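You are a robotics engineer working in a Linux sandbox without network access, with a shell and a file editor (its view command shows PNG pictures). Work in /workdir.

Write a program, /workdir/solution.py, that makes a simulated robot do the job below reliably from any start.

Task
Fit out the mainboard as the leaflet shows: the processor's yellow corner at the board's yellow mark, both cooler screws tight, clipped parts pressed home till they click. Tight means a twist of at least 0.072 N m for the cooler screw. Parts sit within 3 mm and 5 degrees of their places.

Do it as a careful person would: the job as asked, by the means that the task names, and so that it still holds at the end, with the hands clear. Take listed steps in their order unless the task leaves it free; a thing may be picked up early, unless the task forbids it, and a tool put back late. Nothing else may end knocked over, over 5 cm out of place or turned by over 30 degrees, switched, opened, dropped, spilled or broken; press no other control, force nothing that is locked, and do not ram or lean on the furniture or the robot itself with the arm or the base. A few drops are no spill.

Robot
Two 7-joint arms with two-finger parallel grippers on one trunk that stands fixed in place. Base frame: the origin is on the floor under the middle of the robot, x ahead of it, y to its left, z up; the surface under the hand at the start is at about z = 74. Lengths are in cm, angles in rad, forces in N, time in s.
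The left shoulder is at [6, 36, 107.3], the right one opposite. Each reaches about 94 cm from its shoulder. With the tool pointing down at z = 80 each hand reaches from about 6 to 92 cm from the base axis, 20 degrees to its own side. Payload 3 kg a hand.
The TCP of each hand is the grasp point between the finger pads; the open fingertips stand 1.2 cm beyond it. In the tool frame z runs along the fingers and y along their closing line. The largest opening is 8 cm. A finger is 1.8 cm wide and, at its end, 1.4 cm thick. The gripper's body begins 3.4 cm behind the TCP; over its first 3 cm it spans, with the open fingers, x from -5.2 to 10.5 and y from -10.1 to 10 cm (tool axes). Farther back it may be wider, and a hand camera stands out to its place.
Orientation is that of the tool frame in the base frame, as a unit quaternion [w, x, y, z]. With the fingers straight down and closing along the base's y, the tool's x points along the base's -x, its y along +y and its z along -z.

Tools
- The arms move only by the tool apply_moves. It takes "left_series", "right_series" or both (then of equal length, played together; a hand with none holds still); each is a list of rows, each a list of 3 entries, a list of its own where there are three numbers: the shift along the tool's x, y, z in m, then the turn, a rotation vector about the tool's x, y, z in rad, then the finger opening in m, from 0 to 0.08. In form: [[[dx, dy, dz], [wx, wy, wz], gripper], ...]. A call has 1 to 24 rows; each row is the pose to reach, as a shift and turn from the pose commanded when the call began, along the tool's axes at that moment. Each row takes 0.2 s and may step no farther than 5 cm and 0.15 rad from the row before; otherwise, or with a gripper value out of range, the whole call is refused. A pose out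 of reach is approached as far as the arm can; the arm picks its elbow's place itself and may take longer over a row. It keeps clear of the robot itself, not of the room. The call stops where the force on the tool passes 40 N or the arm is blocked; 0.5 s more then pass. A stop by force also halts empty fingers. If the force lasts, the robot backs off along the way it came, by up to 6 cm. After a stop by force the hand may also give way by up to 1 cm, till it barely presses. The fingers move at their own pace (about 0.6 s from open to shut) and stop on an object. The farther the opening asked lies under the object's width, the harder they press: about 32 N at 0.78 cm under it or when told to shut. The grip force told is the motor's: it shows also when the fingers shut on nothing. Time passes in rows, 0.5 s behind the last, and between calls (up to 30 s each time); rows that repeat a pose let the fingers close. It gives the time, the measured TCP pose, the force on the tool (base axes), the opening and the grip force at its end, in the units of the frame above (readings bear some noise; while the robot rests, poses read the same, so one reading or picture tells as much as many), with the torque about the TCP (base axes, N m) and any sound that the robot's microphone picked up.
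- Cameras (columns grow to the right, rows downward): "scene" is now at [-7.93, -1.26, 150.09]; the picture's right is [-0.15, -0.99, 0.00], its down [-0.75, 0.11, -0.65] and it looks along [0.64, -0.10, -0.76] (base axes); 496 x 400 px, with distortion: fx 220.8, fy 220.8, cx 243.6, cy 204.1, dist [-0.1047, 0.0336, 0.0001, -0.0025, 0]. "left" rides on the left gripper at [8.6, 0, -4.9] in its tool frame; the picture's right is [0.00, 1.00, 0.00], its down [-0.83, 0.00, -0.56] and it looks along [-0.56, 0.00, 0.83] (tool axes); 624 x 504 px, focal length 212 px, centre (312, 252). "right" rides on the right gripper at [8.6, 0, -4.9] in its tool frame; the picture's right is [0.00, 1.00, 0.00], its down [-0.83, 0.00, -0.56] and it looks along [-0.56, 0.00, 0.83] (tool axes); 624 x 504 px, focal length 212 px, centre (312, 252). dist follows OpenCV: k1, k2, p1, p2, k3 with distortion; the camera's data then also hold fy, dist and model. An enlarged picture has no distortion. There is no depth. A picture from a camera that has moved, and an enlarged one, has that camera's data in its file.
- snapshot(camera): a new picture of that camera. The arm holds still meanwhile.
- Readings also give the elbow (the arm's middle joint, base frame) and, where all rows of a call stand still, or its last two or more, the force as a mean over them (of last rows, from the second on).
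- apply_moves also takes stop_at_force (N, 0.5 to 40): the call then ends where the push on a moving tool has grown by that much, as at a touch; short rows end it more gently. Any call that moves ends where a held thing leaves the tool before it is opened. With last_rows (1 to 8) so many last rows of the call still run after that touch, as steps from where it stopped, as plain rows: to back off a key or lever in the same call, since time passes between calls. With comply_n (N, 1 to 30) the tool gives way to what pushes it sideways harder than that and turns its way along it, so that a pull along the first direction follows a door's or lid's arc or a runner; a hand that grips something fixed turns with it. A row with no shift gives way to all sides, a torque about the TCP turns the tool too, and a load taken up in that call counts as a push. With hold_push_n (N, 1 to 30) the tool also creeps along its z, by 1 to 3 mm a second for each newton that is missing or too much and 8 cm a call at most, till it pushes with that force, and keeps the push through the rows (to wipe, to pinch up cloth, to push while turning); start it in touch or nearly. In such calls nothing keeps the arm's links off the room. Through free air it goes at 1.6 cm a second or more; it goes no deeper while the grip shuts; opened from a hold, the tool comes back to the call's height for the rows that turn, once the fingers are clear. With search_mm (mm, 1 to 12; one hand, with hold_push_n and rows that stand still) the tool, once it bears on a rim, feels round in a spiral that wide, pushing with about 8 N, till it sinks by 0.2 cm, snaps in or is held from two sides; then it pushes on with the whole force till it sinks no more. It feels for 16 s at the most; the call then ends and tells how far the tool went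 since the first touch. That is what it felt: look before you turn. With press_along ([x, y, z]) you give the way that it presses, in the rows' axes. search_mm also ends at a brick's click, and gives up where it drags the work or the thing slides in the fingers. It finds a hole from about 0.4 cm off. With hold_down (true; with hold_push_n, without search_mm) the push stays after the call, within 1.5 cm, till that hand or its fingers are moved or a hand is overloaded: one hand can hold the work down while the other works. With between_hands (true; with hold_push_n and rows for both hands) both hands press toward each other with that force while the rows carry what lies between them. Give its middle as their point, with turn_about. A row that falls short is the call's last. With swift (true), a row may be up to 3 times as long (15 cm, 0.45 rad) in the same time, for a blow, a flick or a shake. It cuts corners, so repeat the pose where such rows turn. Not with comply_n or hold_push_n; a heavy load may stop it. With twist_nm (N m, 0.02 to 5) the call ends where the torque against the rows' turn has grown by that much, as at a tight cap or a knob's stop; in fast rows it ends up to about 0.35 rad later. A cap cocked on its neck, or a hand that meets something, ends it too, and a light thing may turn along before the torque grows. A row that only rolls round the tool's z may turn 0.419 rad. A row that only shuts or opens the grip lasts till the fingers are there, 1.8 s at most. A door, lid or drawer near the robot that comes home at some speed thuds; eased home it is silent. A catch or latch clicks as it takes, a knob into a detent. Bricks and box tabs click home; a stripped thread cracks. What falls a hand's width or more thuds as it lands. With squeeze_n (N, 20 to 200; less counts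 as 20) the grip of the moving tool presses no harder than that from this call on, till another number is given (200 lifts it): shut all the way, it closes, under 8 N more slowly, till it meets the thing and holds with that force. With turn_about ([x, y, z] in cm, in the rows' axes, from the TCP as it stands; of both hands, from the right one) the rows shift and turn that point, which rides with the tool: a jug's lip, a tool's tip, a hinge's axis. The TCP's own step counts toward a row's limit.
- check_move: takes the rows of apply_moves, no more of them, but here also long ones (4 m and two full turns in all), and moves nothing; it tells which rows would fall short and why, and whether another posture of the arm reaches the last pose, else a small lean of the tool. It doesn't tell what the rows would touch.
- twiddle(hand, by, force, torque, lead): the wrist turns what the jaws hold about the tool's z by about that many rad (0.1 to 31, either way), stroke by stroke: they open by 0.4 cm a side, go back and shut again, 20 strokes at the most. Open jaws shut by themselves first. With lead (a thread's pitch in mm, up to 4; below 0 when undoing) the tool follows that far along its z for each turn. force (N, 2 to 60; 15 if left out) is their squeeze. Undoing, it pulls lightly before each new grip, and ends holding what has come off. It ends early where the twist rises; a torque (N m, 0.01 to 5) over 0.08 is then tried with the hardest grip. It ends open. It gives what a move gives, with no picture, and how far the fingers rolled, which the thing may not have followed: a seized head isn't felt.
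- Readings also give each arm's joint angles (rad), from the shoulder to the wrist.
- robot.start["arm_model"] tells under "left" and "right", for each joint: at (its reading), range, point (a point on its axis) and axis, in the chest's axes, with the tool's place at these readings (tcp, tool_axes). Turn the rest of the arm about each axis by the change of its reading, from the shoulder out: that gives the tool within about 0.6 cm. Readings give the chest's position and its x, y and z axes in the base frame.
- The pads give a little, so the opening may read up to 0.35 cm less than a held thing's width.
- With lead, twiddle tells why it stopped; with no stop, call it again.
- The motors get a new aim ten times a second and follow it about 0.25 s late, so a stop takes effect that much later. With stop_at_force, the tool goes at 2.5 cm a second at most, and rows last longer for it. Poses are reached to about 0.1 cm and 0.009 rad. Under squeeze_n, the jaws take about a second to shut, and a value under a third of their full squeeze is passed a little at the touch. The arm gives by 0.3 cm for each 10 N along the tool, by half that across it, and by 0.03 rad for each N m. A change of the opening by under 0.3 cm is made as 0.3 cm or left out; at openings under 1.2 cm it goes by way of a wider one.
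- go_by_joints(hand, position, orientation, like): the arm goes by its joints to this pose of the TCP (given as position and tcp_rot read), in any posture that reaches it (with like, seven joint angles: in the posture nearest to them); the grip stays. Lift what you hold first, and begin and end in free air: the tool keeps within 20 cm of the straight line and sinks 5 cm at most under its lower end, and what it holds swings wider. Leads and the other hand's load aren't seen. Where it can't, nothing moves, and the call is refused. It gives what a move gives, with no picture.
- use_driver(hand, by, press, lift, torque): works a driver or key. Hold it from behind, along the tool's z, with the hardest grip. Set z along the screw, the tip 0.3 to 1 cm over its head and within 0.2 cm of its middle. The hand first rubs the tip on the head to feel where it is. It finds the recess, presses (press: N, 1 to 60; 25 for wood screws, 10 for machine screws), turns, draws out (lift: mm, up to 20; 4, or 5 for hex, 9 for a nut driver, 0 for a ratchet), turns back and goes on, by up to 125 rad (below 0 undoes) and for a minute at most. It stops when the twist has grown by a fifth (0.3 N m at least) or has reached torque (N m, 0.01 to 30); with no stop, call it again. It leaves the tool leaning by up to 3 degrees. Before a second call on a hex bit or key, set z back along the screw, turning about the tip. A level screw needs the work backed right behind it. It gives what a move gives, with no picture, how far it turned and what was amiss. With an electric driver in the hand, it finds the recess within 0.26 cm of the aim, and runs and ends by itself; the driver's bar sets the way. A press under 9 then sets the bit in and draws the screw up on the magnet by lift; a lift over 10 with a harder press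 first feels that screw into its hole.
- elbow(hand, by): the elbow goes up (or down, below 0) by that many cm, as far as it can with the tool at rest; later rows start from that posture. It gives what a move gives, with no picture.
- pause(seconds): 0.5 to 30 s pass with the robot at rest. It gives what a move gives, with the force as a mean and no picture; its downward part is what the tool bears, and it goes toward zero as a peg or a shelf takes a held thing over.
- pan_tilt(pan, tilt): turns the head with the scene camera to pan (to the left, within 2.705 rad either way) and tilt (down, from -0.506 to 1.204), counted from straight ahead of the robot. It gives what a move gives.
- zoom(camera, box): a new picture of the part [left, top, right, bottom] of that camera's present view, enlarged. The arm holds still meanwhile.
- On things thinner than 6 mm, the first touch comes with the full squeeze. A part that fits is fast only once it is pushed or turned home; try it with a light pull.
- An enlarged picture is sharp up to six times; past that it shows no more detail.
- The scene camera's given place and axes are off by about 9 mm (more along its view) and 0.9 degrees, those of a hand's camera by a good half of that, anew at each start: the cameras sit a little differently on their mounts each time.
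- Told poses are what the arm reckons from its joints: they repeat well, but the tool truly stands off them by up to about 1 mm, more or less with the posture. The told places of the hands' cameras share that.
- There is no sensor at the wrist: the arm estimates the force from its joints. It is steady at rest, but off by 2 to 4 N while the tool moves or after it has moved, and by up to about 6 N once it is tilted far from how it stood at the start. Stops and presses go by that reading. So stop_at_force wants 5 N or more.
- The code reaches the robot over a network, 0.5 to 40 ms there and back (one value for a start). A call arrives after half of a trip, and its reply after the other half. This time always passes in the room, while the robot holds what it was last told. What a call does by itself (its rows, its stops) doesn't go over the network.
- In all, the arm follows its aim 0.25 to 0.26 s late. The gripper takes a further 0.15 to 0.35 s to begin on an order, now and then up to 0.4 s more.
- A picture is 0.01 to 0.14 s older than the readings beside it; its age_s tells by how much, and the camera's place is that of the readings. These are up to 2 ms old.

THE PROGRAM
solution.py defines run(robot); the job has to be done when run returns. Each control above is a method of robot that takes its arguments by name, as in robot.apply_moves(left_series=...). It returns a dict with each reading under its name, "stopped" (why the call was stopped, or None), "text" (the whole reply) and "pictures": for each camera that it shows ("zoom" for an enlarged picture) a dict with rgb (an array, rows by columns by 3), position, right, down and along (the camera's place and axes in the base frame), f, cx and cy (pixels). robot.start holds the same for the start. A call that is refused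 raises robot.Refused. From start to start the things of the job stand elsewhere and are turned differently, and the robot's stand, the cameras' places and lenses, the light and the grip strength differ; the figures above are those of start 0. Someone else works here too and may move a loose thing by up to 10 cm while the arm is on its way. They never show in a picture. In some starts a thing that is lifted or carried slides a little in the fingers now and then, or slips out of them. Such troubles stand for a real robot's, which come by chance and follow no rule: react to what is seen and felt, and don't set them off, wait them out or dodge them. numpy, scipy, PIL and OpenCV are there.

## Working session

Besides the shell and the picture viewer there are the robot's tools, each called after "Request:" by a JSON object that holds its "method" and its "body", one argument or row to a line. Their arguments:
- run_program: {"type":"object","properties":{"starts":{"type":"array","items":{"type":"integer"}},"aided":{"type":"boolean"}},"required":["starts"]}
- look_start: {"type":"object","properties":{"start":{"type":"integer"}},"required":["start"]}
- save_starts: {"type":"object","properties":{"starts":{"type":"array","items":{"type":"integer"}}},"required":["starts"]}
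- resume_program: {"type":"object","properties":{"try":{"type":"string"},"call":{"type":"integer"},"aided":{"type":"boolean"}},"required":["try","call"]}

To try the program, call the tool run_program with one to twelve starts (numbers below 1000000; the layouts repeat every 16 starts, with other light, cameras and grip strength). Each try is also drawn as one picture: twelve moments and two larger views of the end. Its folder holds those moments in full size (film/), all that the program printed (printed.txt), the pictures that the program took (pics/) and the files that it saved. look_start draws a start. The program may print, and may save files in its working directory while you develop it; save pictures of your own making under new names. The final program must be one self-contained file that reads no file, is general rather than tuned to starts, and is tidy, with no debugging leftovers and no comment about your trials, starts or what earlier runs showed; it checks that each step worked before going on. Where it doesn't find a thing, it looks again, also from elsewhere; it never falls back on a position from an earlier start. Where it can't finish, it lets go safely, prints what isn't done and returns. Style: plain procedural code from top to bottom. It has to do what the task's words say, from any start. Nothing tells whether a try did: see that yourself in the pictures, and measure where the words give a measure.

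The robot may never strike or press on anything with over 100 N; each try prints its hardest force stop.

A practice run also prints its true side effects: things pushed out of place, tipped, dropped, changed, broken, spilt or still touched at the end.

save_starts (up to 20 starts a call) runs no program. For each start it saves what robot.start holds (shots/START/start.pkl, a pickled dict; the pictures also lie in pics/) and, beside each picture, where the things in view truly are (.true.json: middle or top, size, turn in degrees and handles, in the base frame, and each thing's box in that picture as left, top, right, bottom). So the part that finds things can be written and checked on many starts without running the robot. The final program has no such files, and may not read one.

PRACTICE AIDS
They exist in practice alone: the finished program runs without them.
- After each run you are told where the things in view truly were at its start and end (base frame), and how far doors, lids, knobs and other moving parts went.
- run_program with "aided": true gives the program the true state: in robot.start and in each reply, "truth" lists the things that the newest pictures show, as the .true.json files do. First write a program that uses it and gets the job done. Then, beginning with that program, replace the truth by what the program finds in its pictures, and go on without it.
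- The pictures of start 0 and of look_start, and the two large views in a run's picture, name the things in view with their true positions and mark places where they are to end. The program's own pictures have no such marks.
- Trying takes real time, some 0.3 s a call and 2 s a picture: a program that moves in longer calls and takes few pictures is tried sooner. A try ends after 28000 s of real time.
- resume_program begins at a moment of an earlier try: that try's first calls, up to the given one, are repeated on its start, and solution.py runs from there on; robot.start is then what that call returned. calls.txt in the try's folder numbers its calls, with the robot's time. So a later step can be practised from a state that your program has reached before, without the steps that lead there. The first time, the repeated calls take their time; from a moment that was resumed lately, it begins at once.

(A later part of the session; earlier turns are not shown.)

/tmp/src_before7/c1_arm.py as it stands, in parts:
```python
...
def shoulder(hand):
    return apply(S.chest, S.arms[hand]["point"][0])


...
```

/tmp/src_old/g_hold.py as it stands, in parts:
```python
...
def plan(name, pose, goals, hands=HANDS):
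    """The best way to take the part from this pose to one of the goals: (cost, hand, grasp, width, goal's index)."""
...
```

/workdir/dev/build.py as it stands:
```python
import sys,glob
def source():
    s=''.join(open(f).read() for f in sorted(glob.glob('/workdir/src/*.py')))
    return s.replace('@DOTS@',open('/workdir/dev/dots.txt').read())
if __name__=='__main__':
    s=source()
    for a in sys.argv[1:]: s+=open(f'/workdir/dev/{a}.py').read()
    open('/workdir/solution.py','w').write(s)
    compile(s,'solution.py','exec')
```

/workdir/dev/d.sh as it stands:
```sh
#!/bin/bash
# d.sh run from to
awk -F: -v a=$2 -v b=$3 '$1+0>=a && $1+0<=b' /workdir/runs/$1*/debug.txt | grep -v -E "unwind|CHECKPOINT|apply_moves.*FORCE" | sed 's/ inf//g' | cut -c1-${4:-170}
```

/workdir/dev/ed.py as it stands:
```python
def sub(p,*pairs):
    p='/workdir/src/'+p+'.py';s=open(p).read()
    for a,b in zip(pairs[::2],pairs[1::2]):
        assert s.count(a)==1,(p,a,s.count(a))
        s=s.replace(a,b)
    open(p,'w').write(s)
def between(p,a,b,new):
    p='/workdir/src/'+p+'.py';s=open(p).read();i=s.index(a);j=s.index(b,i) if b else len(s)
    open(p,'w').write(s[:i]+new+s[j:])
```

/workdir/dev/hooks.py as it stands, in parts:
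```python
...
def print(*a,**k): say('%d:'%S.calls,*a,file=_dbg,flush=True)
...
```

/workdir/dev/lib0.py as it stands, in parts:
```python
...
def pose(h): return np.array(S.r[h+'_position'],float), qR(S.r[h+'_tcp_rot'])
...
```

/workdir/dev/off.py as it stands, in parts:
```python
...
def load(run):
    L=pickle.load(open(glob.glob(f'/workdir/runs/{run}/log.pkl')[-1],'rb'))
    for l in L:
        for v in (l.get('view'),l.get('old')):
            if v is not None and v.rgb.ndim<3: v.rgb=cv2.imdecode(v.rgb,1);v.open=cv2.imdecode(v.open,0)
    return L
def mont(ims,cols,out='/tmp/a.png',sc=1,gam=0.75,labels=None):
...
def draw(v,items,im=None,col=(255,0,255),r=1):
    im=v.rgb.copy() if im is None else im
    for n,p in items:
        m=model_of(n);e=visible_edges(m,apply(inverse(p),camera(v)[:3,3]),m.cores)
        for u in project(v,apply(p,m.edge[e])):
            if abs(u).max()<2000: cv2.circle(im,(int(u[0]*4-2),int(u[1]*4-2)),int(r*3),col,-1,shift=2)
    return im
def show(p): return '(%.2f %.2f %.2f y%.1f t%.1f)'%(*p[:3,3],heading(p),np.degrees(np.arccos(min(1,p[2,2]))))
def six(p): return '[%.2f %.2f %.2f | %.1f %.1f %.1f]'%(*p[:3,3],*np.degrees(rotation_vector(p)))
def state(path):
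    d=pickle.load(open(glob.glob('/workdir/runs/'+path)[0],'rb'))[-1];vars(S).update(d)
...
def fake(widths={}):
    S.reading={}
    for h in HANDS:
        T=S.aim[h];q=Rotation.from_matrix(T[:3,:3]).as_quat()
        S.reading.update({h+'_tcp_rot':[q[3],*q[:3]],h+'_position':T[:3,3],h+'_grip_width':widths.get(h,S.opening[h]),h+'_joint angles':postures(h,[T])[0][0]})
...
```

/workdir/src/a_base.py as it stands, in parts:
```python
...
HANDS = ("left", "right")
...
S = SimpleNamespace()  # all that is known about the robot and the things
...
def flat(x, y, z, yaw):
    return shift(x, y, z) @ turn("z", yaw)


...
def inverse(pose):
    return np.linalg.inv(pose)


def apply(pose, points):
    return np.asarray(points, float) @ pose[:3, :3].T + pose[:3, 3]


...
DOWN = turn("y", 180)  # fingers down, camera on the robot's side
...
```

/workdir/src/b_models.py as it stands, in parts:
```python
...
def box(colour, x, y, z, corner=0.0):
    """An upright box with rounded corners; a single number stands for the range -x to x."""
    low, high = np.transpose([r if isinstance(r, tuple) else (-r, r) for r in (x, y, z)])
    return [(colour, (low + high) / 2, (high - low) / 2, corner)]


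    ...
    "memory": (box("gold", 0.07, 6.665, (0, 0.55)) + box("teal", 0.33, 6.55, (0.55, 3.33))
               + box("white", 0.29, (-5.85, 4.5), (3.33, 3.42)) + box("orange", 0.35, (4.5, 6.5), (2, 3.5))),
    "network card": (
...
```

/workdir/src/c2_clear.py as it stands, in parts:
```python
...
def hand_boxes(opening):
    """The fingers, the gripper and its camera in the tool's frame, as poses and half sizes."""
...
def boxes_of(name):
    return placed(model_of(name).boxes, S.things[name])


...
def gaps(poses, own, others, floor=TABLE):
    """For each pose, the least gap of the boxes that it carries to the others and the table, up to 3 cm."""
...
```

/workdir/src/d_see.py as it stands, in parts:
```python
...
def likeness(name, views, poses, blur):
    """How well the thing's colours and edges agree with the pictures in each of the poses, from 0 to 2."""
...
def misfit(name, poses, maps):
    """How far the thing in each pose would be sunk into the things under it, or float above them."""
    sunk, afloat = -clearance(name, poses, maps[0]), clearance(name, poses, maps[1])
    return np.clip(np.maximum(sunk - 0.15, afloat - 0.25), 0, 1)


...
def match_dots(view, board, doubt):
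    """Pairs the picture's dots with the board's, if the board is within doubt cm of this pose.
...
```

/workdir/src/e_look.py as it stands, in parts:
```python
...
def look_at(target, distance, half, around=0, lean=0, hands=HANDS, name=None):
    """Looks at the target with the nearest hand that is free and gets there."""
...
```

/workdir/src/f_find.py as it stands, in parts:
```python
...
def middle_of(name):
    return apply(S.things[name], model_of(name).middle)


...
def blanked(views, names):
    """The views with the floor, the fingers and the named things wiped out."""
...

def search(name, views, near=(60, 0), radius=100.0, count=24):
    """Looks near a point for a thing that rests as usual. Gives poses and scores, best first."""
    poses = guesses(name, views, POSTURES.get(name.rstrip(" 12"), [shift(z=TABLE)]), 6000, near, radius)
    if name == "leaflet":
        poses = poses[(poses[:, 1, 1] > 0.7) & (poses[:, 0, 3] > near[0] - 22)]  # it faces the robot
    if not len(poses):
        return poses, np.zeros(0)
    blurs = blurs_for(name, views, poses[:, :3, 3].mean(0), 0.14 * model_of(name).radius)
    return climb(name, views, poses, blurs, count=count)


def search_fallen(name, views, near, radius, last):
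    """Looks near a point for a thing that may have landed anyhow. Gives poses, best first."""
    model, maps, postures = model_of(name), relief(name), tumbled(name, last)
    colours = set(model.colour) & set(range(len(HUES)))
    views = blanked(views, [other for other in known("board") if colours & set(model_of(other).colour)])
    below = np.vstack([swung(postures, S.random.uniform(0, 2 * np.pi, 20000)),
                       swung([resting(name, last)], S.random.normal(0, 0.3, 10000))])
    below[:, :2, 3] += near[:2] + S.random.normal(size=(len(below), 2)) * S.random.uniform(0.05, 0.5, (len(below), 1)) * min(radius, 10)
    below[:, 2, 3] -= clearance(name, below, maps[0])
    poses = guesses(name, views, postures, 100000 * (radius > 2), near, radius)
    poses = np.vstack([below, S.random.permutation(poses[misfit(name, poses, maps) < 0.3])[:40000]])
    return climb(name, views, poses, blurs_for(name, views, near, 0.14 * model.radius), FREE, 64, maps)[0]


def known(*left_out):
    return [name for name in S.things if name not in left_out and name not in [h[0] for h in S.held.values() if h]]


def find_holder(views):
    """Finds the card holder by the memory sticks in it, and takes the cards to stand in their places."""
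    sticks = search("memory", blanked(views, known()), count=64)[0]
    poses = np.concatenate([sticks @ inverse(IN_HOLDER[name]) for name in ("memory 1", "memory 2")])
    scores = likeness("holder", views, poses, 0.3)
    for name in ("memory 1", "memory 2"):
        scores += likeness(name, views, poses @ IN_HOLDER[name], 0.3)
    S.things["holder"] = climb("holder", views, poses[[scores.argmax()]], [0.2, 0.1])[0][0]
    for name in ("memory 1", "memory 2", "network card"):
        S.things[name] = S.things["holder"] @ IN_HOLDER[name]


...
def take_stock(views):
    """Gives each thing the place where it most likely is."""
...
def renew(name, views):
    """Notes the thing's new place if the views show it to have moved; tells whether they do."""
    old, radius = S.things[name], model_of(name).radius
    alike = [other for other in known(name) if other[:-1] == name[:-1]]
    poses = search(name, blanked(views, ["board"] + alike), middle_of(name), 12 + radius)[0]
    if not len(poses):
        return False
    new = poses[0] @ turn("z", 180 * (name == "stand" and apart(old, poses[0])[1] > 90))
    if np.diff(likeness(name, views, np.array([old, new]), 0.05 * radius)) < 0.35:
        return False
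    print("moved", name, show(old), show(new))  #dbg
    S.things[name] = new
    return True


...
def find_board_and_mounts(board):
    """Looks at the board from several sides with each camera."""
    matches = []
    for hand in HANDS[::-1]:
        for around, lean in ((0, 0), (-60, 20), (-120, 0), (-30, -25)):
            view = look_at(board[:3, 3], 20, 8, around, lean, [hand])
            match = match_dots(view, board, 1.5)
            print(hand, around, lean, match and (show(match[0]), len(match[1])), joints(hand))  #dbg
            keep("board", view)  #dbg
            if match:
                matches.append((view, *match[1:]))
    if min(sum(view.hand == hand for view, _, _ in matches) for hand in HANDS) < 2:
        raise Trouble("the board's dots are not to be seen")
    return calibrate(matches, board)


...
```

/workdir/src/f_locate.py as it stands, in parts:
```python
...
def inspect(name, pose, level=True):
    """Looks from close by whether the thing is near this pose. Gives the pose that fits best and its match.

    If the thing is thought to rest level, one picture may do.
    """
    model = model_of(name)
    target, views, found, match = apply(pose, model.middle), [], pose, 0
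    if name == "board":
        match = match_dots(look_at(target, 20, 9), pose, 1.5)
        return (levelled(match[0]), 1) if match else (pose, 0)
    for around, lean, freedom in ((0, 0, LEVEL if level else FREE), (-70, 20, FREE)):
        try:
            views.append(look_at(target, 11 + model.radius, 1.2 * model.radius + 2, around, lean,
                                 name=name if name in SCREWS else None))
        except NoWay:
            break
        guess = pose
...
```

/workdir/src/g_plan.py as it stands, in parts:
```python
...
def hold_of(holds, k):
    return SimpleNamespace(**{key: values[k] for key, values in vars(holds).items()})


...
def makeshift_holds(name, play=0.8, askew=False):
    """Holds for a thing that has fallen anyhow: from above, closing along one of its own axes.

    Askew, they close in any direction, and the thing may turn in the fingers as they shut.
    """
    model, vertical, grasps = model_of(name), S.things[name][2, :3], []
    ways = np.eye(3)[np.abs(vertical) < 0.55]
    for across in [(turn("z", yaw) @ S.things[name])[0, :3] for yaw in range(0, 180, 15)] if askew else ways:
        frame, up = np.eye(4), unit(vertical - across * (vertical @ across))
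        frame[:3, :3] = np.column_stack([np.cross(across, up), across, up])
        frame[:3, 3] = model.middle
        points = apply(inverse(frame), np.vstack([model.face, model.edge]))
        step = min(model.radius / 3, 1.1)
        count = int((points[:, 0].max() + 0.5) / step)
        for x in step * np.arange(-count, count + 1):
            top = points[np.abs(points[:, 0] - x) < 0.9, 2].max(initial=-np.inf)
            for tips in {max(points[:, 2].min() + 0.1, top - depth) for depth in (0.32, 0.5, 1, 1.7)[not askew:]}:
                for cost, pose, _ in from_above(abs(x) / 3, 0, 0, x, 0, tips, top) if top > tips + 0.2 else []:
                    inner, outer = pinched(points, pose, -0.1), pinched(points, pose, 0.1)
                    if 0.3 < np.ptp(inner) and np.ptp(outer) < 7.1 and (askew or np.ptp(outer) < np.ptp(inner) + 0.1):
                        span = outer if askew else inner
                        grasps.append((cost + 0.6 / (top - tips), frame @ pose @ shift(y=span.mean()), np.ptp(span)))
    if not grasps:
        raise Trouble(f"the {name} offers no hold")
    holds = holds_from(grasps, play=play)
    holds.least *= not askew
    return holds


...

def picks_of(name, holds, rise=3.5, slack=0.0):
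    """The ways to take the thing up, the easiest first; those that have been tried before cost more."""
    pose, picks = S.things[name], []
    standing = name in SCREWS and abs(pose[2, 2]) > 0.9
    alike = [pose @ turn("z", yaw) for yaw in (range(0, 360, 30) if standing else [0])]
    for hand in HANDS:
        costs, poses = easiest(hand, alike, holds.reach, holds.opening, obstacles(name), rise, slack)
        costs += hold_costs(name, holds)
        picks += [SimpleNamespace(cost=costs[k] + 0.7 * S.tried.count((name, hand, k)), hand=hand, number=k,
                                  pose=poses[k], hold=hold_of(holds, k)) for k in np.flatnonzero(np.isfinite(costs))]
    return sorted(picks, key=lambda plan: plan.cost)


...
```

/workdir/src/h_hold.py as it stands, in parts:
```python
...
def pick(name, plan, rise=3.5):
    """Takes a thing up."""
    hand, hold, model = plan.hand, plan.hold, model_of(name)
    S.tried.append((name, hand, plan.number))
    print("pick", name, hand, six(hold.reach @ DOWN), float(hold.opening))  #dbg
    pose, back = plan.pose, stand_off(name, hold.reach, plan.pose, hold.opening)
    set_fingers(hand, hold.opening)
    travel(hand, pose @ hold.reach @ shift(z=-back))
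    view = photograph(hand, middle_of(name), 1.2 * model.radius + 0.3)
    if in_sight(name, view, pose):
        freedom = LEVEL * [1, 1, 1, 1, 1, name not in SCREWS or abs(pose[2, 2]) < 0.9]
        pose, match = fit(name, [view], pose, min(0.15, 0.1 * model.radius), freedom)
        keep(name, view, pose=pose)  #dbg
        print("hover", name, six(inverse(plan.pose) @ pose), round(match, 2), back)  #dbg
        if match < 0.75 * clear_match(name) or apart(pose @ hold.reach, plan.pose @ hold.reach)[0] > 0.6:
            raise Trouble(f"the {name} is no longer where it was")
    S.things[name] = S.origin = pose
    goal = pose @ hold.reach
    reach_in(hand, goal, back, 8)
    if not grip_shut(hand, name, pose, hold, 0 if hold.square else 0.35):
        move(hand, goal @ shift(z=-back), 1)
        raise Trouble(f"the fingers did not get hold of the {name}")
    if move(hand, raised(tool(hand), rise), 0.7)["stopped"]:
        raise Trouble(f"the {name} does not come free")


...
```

View /tmp/a.png

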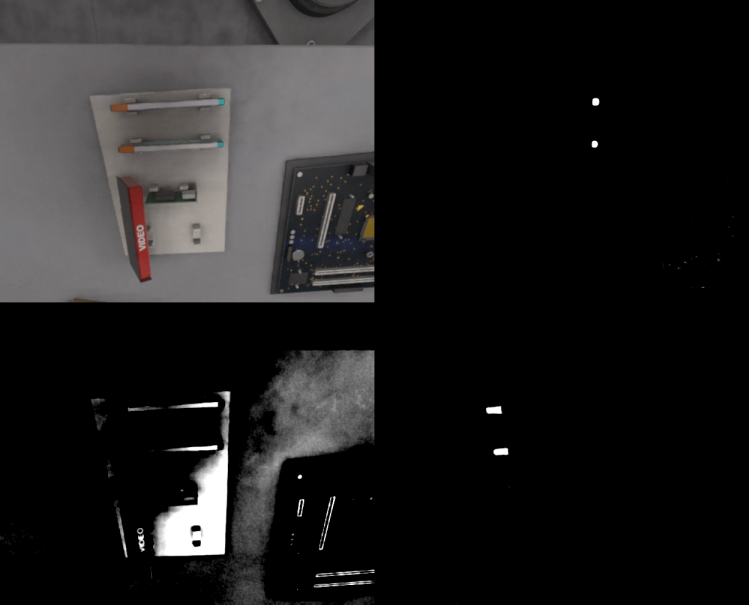

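```bash
cd /workdir; grep -h -B3 "hardest at" runs/042_start236/debug.txt | cut -c1-260 | head -5;  grep -h "hardest at 109" runs/042_start234/debug.txt | head -1| cut -c1-220; f(){ dev/d.sh 042_start$1 $2 $3 ${5:-150} | grep -v -E "TRUE held|: dots|seat costs|plan screw . (None|0.8) 0 inf" | head -${4:-22}; echo; }; f 237 735 812 24; f 238 400 480 16; grep -h "cooler \[" runs/042_start238/debug.txt | head -3
```

```text
259: push (59.14 -11.34 77.52 y86.1 t179.4) l f[-1.1,-1.5,22.2] tq[0.25,-0.08,0.06] w2.08 g34 | heard: snap
261: eased l f[1.4,-3.2,4.8] tq[0.12,-0.23,0.06] w2.08 g34 | 
261: seated [0.00 -0.02 -0.33 | 0.3 -0.3 0.0]
262:     apply_moves l f[-2.7,0.4,5.2] tq[0.14,-0.22,0.05] w2.38 g0 | stops so far: 1, the hardest at 57 N|stopped in row 1 (left hand): the force on the tool passed its limit at 57 N (the readings are from after the stop); the commanded pose is now the measur
--
1034:     apply_moves r f[-4.1,-1.9,4.8] tq[0.1,-0.28,-0.2] w1.41 g0 | stops so far: 1, the hardest at 109 N|stopped in row 10 (right hand): the force on the tool passed its limit at 109 N (the readings are from after th
736: reach in [0.02 0.03 0.03 | -0.0 0.2 -0.0]
737: shut 0.77 0.76 r f[0.5,0.1,1.1] tq[0.05,-0.13,0.18] w0.77 g28 | 
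740: in hand network card [0.01 -0.02 -0.00 | -0.2 0.1 0.1] 0.85 0.79
741:     apply_moves r f[-0.1,-0.5,0.1] tq[0.1,-0.2,-0.06] w0.00 g19 | stopped in row 7 (right hand): the held thing left the tool; the commanded pose
743: Trying again: the network card has slipped out of the fingers
746: TRUE moved network card [65.8, -27.7, 75.3] -89.0 90 first [ 60.5 -35.7  77.6  -8.8   0.1]
756: inspect network card (62.78 -26.92 74.71 y-88.2 t91.6) (62.80 -26.93 74.75 y-88.5 t91.2) 0.78 [1.323]
759: inspect network card (62.78 -26.92 74.71 y-88.2 t91.6) (62.79 -26.94 74.79 y-88.4 t91.7) 0.7 [1.291]
759: plan network card None 0
759: plan network card 0.8 74
759: pick network card right [0.20 -1.53 1.87 | 70.6 -70.6 68.5] 6.53
764: hover network card [0.02 0.01 0.01 | 0.0 -0.2 -0.0] 0.65 1.0
770: reach in [-0.03 -0.00 -0.38 | 0.5 -0.3 -0.1]
771: Trying again: the fingers met something
774: inspect network card (62.80 -26.96 74.79 y-88.2 t91.7) (62.72 -26.94 74.79 y-88.4 t91.7) 0.8 [1.368]
774: plan network card None 0
774: plan network card 0.8 72
774: pick network card right [0.20 -1.51 0.77 | 70.5 -70.5 68.5] 6.53
778: hover network card [-0.03 0.00 -0.03 | 0.0 0.1 0.0] 0.6 1.0
782: reach in [-0.01 -0.01 -0.37 | 0.3 -0.1 0.3]
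783: Trying again: the fingers met something
795: inspect network card (62.82 -26.93 74.92 y-89.1 t94.7) (62.82 -26.91 74.76 y-88.8 t91.6) 0.79 [1.355]
798: inspect network card (62.82 -26.93 74.92 y-89.1 t94.7) (62.80 -26.91 74.81 y-88.9 t91.9) 0.69 [1.317]
798: plan network card None 0

421: inspect cooler (105.40 53.55 78.09 y-36.1 t102.2) (104.57 53.55 77.30 y-49.6 t107.8) 0.42 [0.687]
425: inspect cooler (105.40 53.55 78.09 y-36.1 t102.2) (104.26 54.13 77.45 y-45.5 t106.5) 0.41 [0.565]
428: inspect cooler (105.04 29.57 78.28 y-162.3 t94.2) (104.16 29.27 80.33 y-141.1 t108.3) 0.42 [0.495]
431: inspect cooler (105.04 29.57 78.28 y-162.3 t94.2) (104.38 30.07 80.72 y-127.9 t115.1) 0.33 [0.599]
458: inspect cooler (88.21 -17.76 78.04 y158.1 t52.2) (88.35 -18.21 77.39 y163.0 t59.2) 0.63 [0.866]
461: inspect cooler (88.21 -17.76 78.04 y158.1 t52.2) (88.70 -18.08 77.22 y178.6 t48.5) 0.52 [0.81]
464: inspect cooler (86.24 -18.02 78.89 y-114.4 t121.8) (87.57 -19.16 78.14 y-114.2 t121.1) 0.52 [0.893]
467: inspect cooler (86.24 -18.02 78.89 y-114.4 t121.8) (87.70 -19.40 78.52 y-122.7 t120.0) 0.41 [0.747]
470: inspect cooler (63.06 -11.19 80.25 y-180.0 t104.8) (63.11 -11.27 80.30 y-179.3 t105.9) 0.35 [0.307]
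473: inspect cooler (63.06 -11.19 80.25 y-180.0 t104.8) (63.06 -11.27 80.40 y-179.4 t105.3) 0.35 [0.341]
477: inspect cooler (63.22 -10.82 80.41 y-10.0 t107.5) (63.49 -12.26 79.51 y-2.4 t89.3) 0.45 [0.711]
480: inspect cooler (63.22 -10.82 80.41 y-10.0 t107.5) (63.24 -10.83 80.33 y-9.7 t107.8) 0.34 [0.367]
480: Trying again: the cooler is not to be seen

20: cooler [0.79 0.78 0.74] (120.81 37.46 74.00 y59.1 t0.0)
54: cooler [0.78 0.77 0.72] (119.33 41.75 74.00 y66.8 t0.0)
```

```bash
cd /workdir; cat > /tmp/t.py <<'E'
exec(open('/workdir/dev/off.py').read())
ims=[];lab=[]
for l in load('042_start237'):
    if l['call'] in (756,759,764):
        S.mount=l['mount'];ims.append(draw(l['view'],[('network card',l['pose']),('holder',l['things']['holder'])],r=.6));lab.append(l['call'])
L=load('042_start238');V=[l['view'] for l in L if l['tag']=='survey'][:9];l=[l for l in L if l['tag']=='processor'][0]
S.mount,S.balance,S.held,S.table_edge=l['mount'],l['balance'],l['held'],l['table_edge'];S.things=dict(l['things']);del S.things['cooler']
B=blanked(V,known())
for k in (4,5,6): ims.append(V[k].rgb*(0.5+0.5*B[k].open[...,None]));lab.append(k)
mont(ims,3,sc=.7,labels=lab);print({k:show(p) for k,p in S.things.items() if k in('leaflet','holder','stand')})
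print(likeness('cooler',V,flat(89.9,25.7,74,73)[None],.3),likeness('cooler',B,flat(89.9,25.7,74,73)[None],.3),likeness('cooler',B,flat(89.9,25.7,74,73)[None],.9))
E
python3 /tmp/t.py
```

```text
{'stand': '(88.39 -44.06 74.00 y-68.9 t0.0)', 'holder': '(63.38 -31.82 74.00 y-77.0 t0.0)', 'leaflet': '(84.92 -6.99 74.40 y2.7 t30.0)'}
[0.686] [0.686] [0.641]
```

View /tmp/a.png

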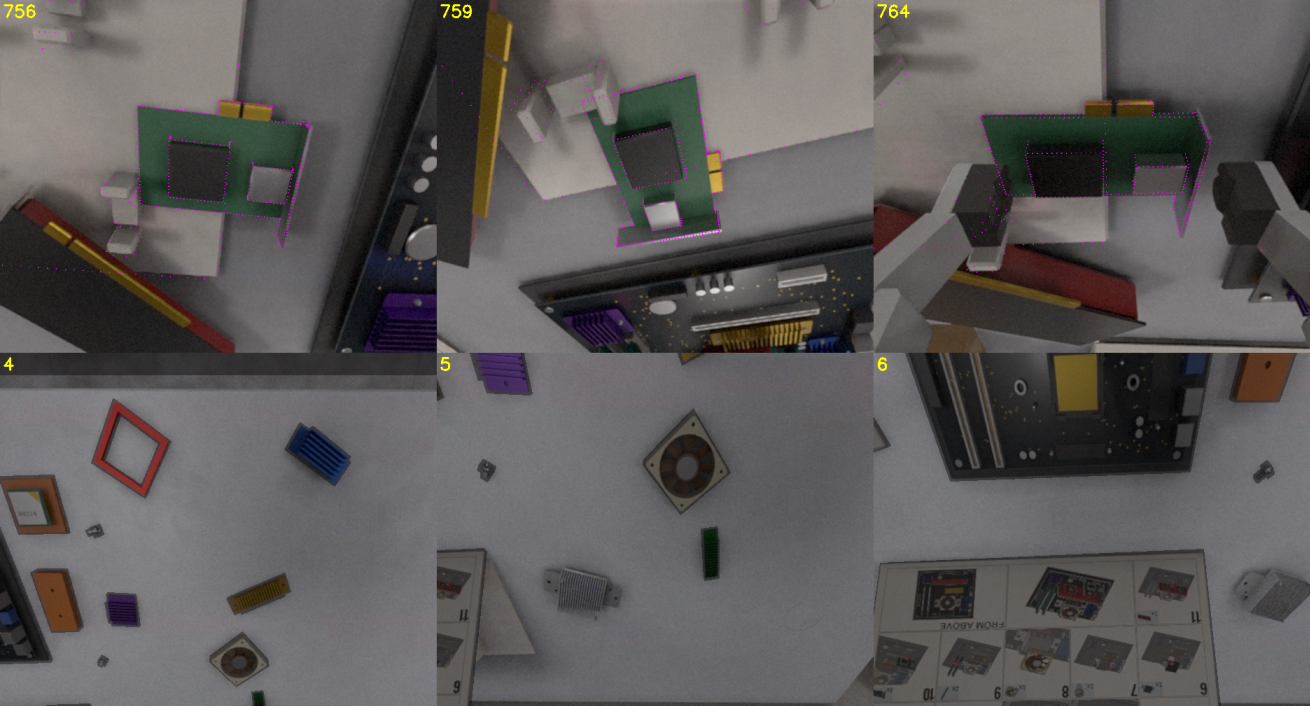

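```bash
cd /workdir; cat > /tmp/t.py <<'E'
exec(open('/workdir/dev/off.py').read())
state('042_start237/state_memory_2_*');fake()
l=[l for l in load('042_start237') if l['call']==764][0];S.things=dict(l['things']);n='network card';S.things[n]=l['pose'];S.tried=[]
H=makeshift_holds(n);P=picks_of(n,H)
for p in P[:40:3]:
    T=p.pose@p.hold.reach;o=p.hold.opening
    g={k:gaps([T],hand_boxes(o),boxes_of(k),-np.inf)[0].round(2) for k in ('holder','video card','board',n)}
    print(p.hand,round(p.cost,1),six(p.hold.reach@DOWN),round(o,2),[float(x) for x in g.values()],apply(inverse(p.pose),apply(T,[[0,o/2,1.2],[0,-o/2,1.2]])).round(2).tolist())
E
python3 /tmp/t.py; grep -h "pick network" runs/042_start237/debug.txt | cut -c1-100
```

```text
right 1.5 [0.20 -1.53 1.87 | 70.5 -70.5 68.5] 6.53 [0.41, 3.0, 1.53, 0.22] [[-3.06, -0.33, 1.91], [3.47, -0.33, 1.91]]
right 1.9 [0.20 -1.51 0.77 | 70.5 70.5 -68.5] 6.53 [0.43, 3.0, 1.48, 0.22] [[3.47, -0.31, 0.81], [-3.06, -0.31, 0.81]]
right 2.0 [-1.29 -1.15 2.50 | -0.8 -126.9 126.9] 5.8 [0.73, 2.59, 3.0, 0.35] [[-1.27, 0.05, -0.4], [-1.27, 0.05, 5.4]]
right 2.1 [-1.29 -1.15 2.50 | 90.0 -0.6 -0.6] 5.8 [0.73, 2.59, 2.97, 0.35] [[-1.27, 0.05, 5.4], [-1.27, 0.05, -0.4]]
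right 2.5 [-2.37 -1.30 3.23 | -13.4 -120.6 120.6] 6.34 [1.57, 3.0, 2.74, 0.26] [[-2.1, -0.13, 0.06], [-2.1, -0.13, 6.4]]
right 2.6 [-0.02 -1.55 2.90 | -13.4 -120.6 120.6] 3.4 [0.42, 2.87, 3.0, 0.11] [[0.25, -0.38, 1.2], [0.25, -0.38, 4.6]]
right 2.6 [-2.45 -1.66 3.23 | 89.7 8.9 8.9] 6.34 [2.02, 2.37, 2.38, 0.4] [[-2.68, -0.49, 6.4], [-2.68, -0.49, 0.06]]
right 2.8 [0.20 -1.69 1.92 | 79.3 -79.3 62.2] 6.53 [0.41, 3.0, 1.54, 0.23] [[-3.06, -0.52, 2.21], [3.47, -0.52, 2.21]]
right 2.9 [2.18 -1.55 2.90 | -13.4 -120.6 120.6] 3.4 [0.19, 1.81, 3.0, 0.1] [[2.45, -0.38, 1.2], [2.45, -0.38, 4.6]]
right 3.1 [-2.23 -2.17 3.23 | -13.4 -120.6 120.6] 6.34 [1.45, 3.0, 3.0, 0.4] [[-1.96, -1.0, 0.06], [-1.96, -1.0, 6.4]]
right 3.2 [0.20 -1.79 1.80 | 52.6 -52.6 78.4] 6.53 [0.4, 1.83, 1.63, 0.25] [[-3.06, -0.68, 1.35], [3.47, -0.68, 1.35]]
right 3.3 [2.93 -1.55 2.90 | -12.0 121.3 -121.3] 3.4 [0.18, 1.06, 3.0, 0.12] [[2.7, -0.37, 1.2], [2.7, -0.37, 4.6]]
right 3.7 [-2.41 -1.40 3.23 | 88.6 18.3 18.3] 6.34 [0.97, 1.25, 2.23, 0.4] [[-2.89, -0.29, 6.4], [-2.89, -0.29, 0.06]]
right 3.8 [-2.45 -1.76 3.23 | 88.6 18.3 18.3] 6.34 [1.31, 1.62, 2.42, 0.4] [[-2.93, -0.66, 6.4], [-2.93, -0.66, 0.06]]
728: pick network card right [0.30 -0.30 4.40 | 0.0 -0.0 0.0] 1.56
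759: pick network card right [0.20 -1.53 1.87 | 70.6 -70.6 68.5] 6.53
774: pick network card right [0.20 -1.51 0.77 | 70.5 -70.5 68.5] 6.53
798: pick network card right [0.20 -1.51 0.77 | 70.7 70.7 -68.4] 6.53
812: pick network card right [0.20 -1.53 1.87 | 70.7 -70.7 68.4] 6.53
824: pick network card right [0.20 -1.51 0.77 | 70.7 -70.7 68.4] 6.53
862: pick network card right [0.20 -1.51 0.77 | 70.5 70.5 -68.5] 6.53
878: pick network card right [0.20 -1.69 1.92 | 79.2 -79.2 62.3] 6.53
890: pick network card right [0.20 -1.69 1.92 | 79.1 79.1 -62.3] 6.53
```

```bash
cd /workdir; cat > /tmp/p.py <<'E'
exec(open('dev/ed.py').read())
sub('b_models','box("white", 0.29, (-5.85, 4.5)','box(None, 0.29, (-5.85, 4.5)')
sub('f_locate','''            match = match_dots(view, board, 1.5)
            print(hand''','''            match = match_dots(view, board, 3.5)
            print(hand''','match_dots(look_at(target, 20, 9), pose, 1.5)','match_dots(look_at(target, 20, 9), pose, 2.5)')
sub('f_find','''  # it faces the robot
''','''  # it faces the robot
    else:
        poses = poses[in_reach(poses)]
''','''def search(name''','''def in_reach(poses):
    return np.min([np.linalg.norm(poses[:, :2, 3] - shoulder(hand)[:2], axis=1) for hand in HANDS], 0) < 97


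def search(name''','poses[misfit(name, poses, maps) < 0.3]','poses[(misfit(name, poses, maps) < 0.3) & in_reach(poses)]',
'''    for name in ("memory 1", "memory 2"):
        scores +=''','''    for name in ("memory 1", "memory 2", "network card"):
        scores +=''',
'blanked(views, ["board"] + alike)','blanked(views, ["board", "leaflet"] + alike)')
sub('g_plan','''    ways = np.eye(3)[np.abs(vertical) < 0.55]
''','''    ways, skin = np.eye(3)[np.abs(vertical) < 0.55], np.vstack([model.face, model.edge])
    if name == "network card":  # its chips leave no room for a fingertip
        skin = np.vstack([skin, skin[(np.abs(skin[:, 1]) < 0.1) & (skin[:, 2] > 0.56)] - [0, 0.6, 0]])
''','apply(inverse(frame), np.vstack([model.face, model.edge]))','apply(inverse(frame), skin)',
'''def picks_of(''','''def fingertips(pose, span):
    return apply(pose, [[0, -span / 2, 1.2], [0, span / 2, 1.2]])


def staleness(name, tips):
    """How often the thing has been tried with the fingertips at about these places."""
    distances = [min(np.abs(tips - old).max(), np.abs(tips - old[::-1]).max()) for other, old in S.tried if other == name]
    return np.exp(-np.square(distances)).sum()


def picks_of(''',
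'''        picks += [SimpleNamespace(cost=costs[k] + 0.7 * S.tried.count((name, hand, k)), hand=hand, number=k,
                                  pose=poses[k], hold=hold_of(holds, k)) for k in np.flatnonzero(np.isfinite(costs))]
''','''        for k in np.flatnonzero(np.isfinite(costs)):
            tips = fingertips(poses[k] @ holds.reach[k], holds.span[k])
            picks.append(SimpleNamespace(cost=costs[k] + 1.2 * staleness(name, tips), hand=hand, number=k,
                                         pose=poses[k], hold=hold_of(holds, k), tips=tips))
''')
sub('h_hold','S.tried.append((name, hand, plan.number))','S.tried.append((name, plan.tips))')
E
python3 /tmp/p.py
cat > dev/t20.py <<'E'
# stock-taking on all logged surveys: python3 dev/t20.py part parts
exec(open('/workdir/dev/off.py').read())
import io,contextlib,os
TN={'holder':'card holder','video card':'video card','cooler':'processor cooler','stand':'tool block','block':'screw block','rest':'processor rest','frame':'socket frame','fan':'cooler fan','low sink':'low regulator heat sink','tall sink':'tall regulator heat sink','drive sink':'drive heat sink','chipset sink':'chipset heat sink','leaflet':'leaflet'}
R=sorted(glob.glob('/workdir/runs/04[0-9]*/log.pkl')+glob.glob('/workdir/runs/038*/log.pkl'))[::-1]
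if len(sys.argv)>3: R=[r for r in R if any(k in r for k in sys.argv[3:])]
checkpoint=lambda t:0
for f in R[int(sys.argv[1])::int(sys.argv[2])]:
    r=f.split('/')[-2];L=load(r);i=[k for k,l in enumerate(L) if l['tag'] in('screw 1','processor')]
    if not i: continue
    l=L[i[0]];A=[x for x in L[:i[0]] if x['tag']=='survey'][-9:];V=[x['view'] for x in A]
    T={t['name']:t for x in A for t in (x['truth'] or [])}
    state(r+'/state_stock*');S.things={'board':l['things']['board']};del L
    b=io.StringIO()
    with contextlib.redirect_stdout(b): take_stock(V)
    sc={x.split(' [')[0]:x.split('[')[1].split(']')[0] for x in b.getvalue().splitlines()}
    out=[]
    for n,tn in TN.items():
        if tn in T:
            d=np.linalg.norm((middle_of(n)-T[tn]['centre'])[:2])
            if d>{'leaflet':5,'video card':1.2}.get(n,.7): out.append('%s %.1f [%s]'%(n,d,sc.get(n)))
    print(r[4:],int(r.split('start')[1])%16,'cooler',sc['cooler'],out,flush=True)
E
(python3 dev/t20.py 0 2 > /tmp/o0 2>&1 & python3 dev/t20.py 1 2 > /tmp/o1 2>&1; wait); cat /tmp/o0 /tmp/o1
```

```text
start239 15 cooler 1.   0.98 0.73 []
start237 13 cooler 0.97 0.93 0.82 []
start234 10 cooler 1.06 1.03 0.77 []
start232 8 cooler 1.03 1.01 0.76 []
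start225 1 cooler 1.17 1.15 1.05 []
start223 15 cooler 0.96 0.95 0.69 []
start217 9 cooler 1.01 0.99 0.84 []
start213 5 cooler 1.18 1.15 []
start211 3 cooler 0.89 0.85 0.72 []
start206 14 cooler 0.9  0.85 0.78 []
start202 10 cooler 0.95 0.95 0.68 []
start192 0 cooler 0.93 0.9  0.74 []
start185 9 cooler 0.82 0.77 0.72 []
start182 6 cooler 1.13 1.13 []
start179 3 cooler 0.98 0.98 0.82 []
start177 1 cooler 1.19 1.14 1.07 []
start238 14 cooler 0.72 0.7  0.7  []
start236 12 cooler 1.13 1.01 0.94 []
start233 9 cooler 0.92 0.9  0.82 []
start229 5 cooler 0.99 0.97 0.9  []
start224 0 cooler 0.9  0.89 0.73 []
start221 13 cooler 0.95 0.87 0.8  []
start216 8 cooler 1.16 1.11 1.06 []
start212 4 cooler 1.17 1.15 []
start208 0 cooler 0.84 0.8  0.75 []
start204 12 cooler 1.05 1.05 0.97 []
start197 5 cooler 1.19 1.17 []
start187 11 cooler 0.87 0.85 0.79 []
start183 7 cooler 1.03 1.01 []
start180 4 cooler 0.92 0.92 0.86 []
start178 2 cooler 1.11 1.1  []Traceback (most recent call last):
  File "/tmp/p.py", line 3, in <module>
    sub('f_locate','''            match = match_dots(view, board, 1.5)
    ~~~^^^^^^^^^^^^^^^^^^^^^^^^^^^^^^^^^^^^^^^^^^^^^^^^^^^^^^^^^^^^^^^
                print(hand''','''            match = match_dots(view, board, 3.5)
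                ^^^^^^^^^^^^^^^^^^^^^^^^^^^^^^^^^^^^^^^^^^^^^^^^^^^^^^^^^^^^^^^^^
                print(hand''','match_dots(look_at(target, 20, 9), pose, 1.5)','match_dots(look_at(target, 20, 9), pose, 2.5)')
                ^^^^^^^^^^^^^^^^^^^^^^^^^^^^^^^^^^^^^^^^^^^^^^^^^^^^^^^^^^^^^^^^^^^^^^^^^^^^^^^^^^^^^^^^^^^^^^^^^^^^^^^^^^^^^^
  File "<string>", line 4, in sub
AssertionError: ('/workdir/src/f_locate.py', '            match = match_dots(view, board, 1.5)\n            print(hand', 0)
```

```bash
cd /workdir; grep -n "match_dots(" src/*.py | cut -c1-140; grep -n "0.29, (-5.85" src/b_models.py | cut -c1-100; grep -c "in_reach\|staleness" src/f_find.py src/g_plan.py
```

```text
src/d_see.py:319:def match_dots(view, board, doubt):
src/f_find.py:231:            match = match_dots(view, board, 1.5)
src/f_locate.py:72:        match = match_dots(look_at(target, 20, 9), pose, 1.5)
src/i_fit.py:13:        match = match_dots(view, board, 0.3) or match_dots(view, board, 1.5)
69:               + box(None, 0.29, (-5.85, 4.5), (3.33, 3.42)) + box("orange", 0.35, (4.5, 6.5), (2
src/f_find.py:0
src/g_plan.py:0
```

```bash
cd /workdir && ls && wc -l src/* && cat /tmp/p.py && cat dev/build.py
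```

```text
dev
pics
runs
shots
solution.py
src
start0
    92 src/a_base.py
   225 src/b_models.py
    69 src/c1_arm.py
    65 src/c2_clear.py
   239 src/c_move.py
   378 src/d_see.py
    68 src/e_look.py
   250 src/f_find.py
   215 src/f_locate.py
   298 src/g_plan.py
   195 src/h_hold.py
   242 src/i_fit.py
   108 src/j_screws.py
    50 src/k_run.py
  2494 total
exec(open('dev/ed.py').read())
sub('b_models','box("white", 0.29, (-5.85, 4.5)','box(None, 0.29, (-5.85, 4.5)')
sub('f_locate','''            match = match_dots(view, board, 1.5)
            print(hand''','''            match = match_dots(view, board, 3.5)
            print(hand''','match_dots(look_at(target, 20, 9), pose, 1.5)','match_dots(look_at(target, 20, 9), pose, 2.5)')
sub('f_find','''  # it faces the robot
''','''  # it faces the robot
    else:
        poses = poses[in_reach(poses)]
''','''def search(name''','''def in_reach(poses):
    return np.min([np.linalg.norm(poses[:, :2, 3] - shoulder(hand)[:2], axis=1) for hand in HANDS], 0) < 97


def search(name''','poses[misfit(name, poses, maps) < 0.3]','poses[(misfit(name, poses, maps) < 0.3) & in_reach(poses)]',
'''    for name in ("memory 1", "memory 2"):
        scores +=''','''    for name in ("memory 1", "memory 2", "network card"):
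        scores +=''',
'blanked(views, ["board"] + alike)','blanked(views, ["board", "leaflet"] + alike)')
sub('g_plan','''    ways = np.eye(3)[np.abs(vertical) < 0.55]
''','''    ways, skin = np.eye(3)[np.abs(vertical) < 0.55], np.vstack([model.face, model.edge])
    if name == "network card":  # its chips leave no room for a fingertip
        skin = np.vstack([skin, skin[(np.abs(skin[:, 1]) < 0.1) & (skin[:, 2] > 0.56)] - [0, 0.6, 0]])
''','apply(inverse(frame), np.vstack([model.face, model.edge]))','apply(inverse(frame), skin)',
'''def picks_of(''','''def fingertips(pose, span):
    return apply(pose, [[0, -span / 2, 1.2], [0, span / 2, 1.2]])


def staleness(name, tips):
    """How often the thing has been tried with the fingertips at about these places."""
    distances = [min(np.abs(tips - old).max(), np.abs(tips - old[::-1]).max()) for other, old in S.tried if other == name]
    return np.exp(-np.square(distances)).sum()


def picks_of(''',
'''        picks += [SimpleNamespace(cost=costs[k] + 0.7 * S.tried.count((name, hand, k)), hand=hand, number=k,
                                  pose=poses[k], hold=hold_of(holds, k)) for k in np.flatnonzero(np.isfinite(costs))]
''','''        for k in np.flatnonzero(np.isfinite(costs)):
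            tips = fingertips(poses[k] @ holds.reach[k], holds.span[k])
            picks.append(SimpleNamespace(cost=costs[k] + 1.2 * staleness(name, tips), hand=hand, number=k,
                                         pose=poses[k], hold=hold_of(holds, k), tips=tips))
''')
sub('h_hold','S.tried.append((name, hand, plan.number))','S.tried.append((name, plan.tips))')
import sys,glob
def source():
    s=''.join(open(f).read() for f in sorted(glob.glob('/workdir/src/*.py')))
    return s.replace('@DOTS@',open('/workdir/dev/dots.txt').read())
if __name__=='__main__':
    s=source()
    for a in sys.argv[1:]: s+=open(f'/workdir/dev/{a}.py').read()
    open('/workdir/solution.py','w').write(s)
    compile(s,'solution.py','exec')
```

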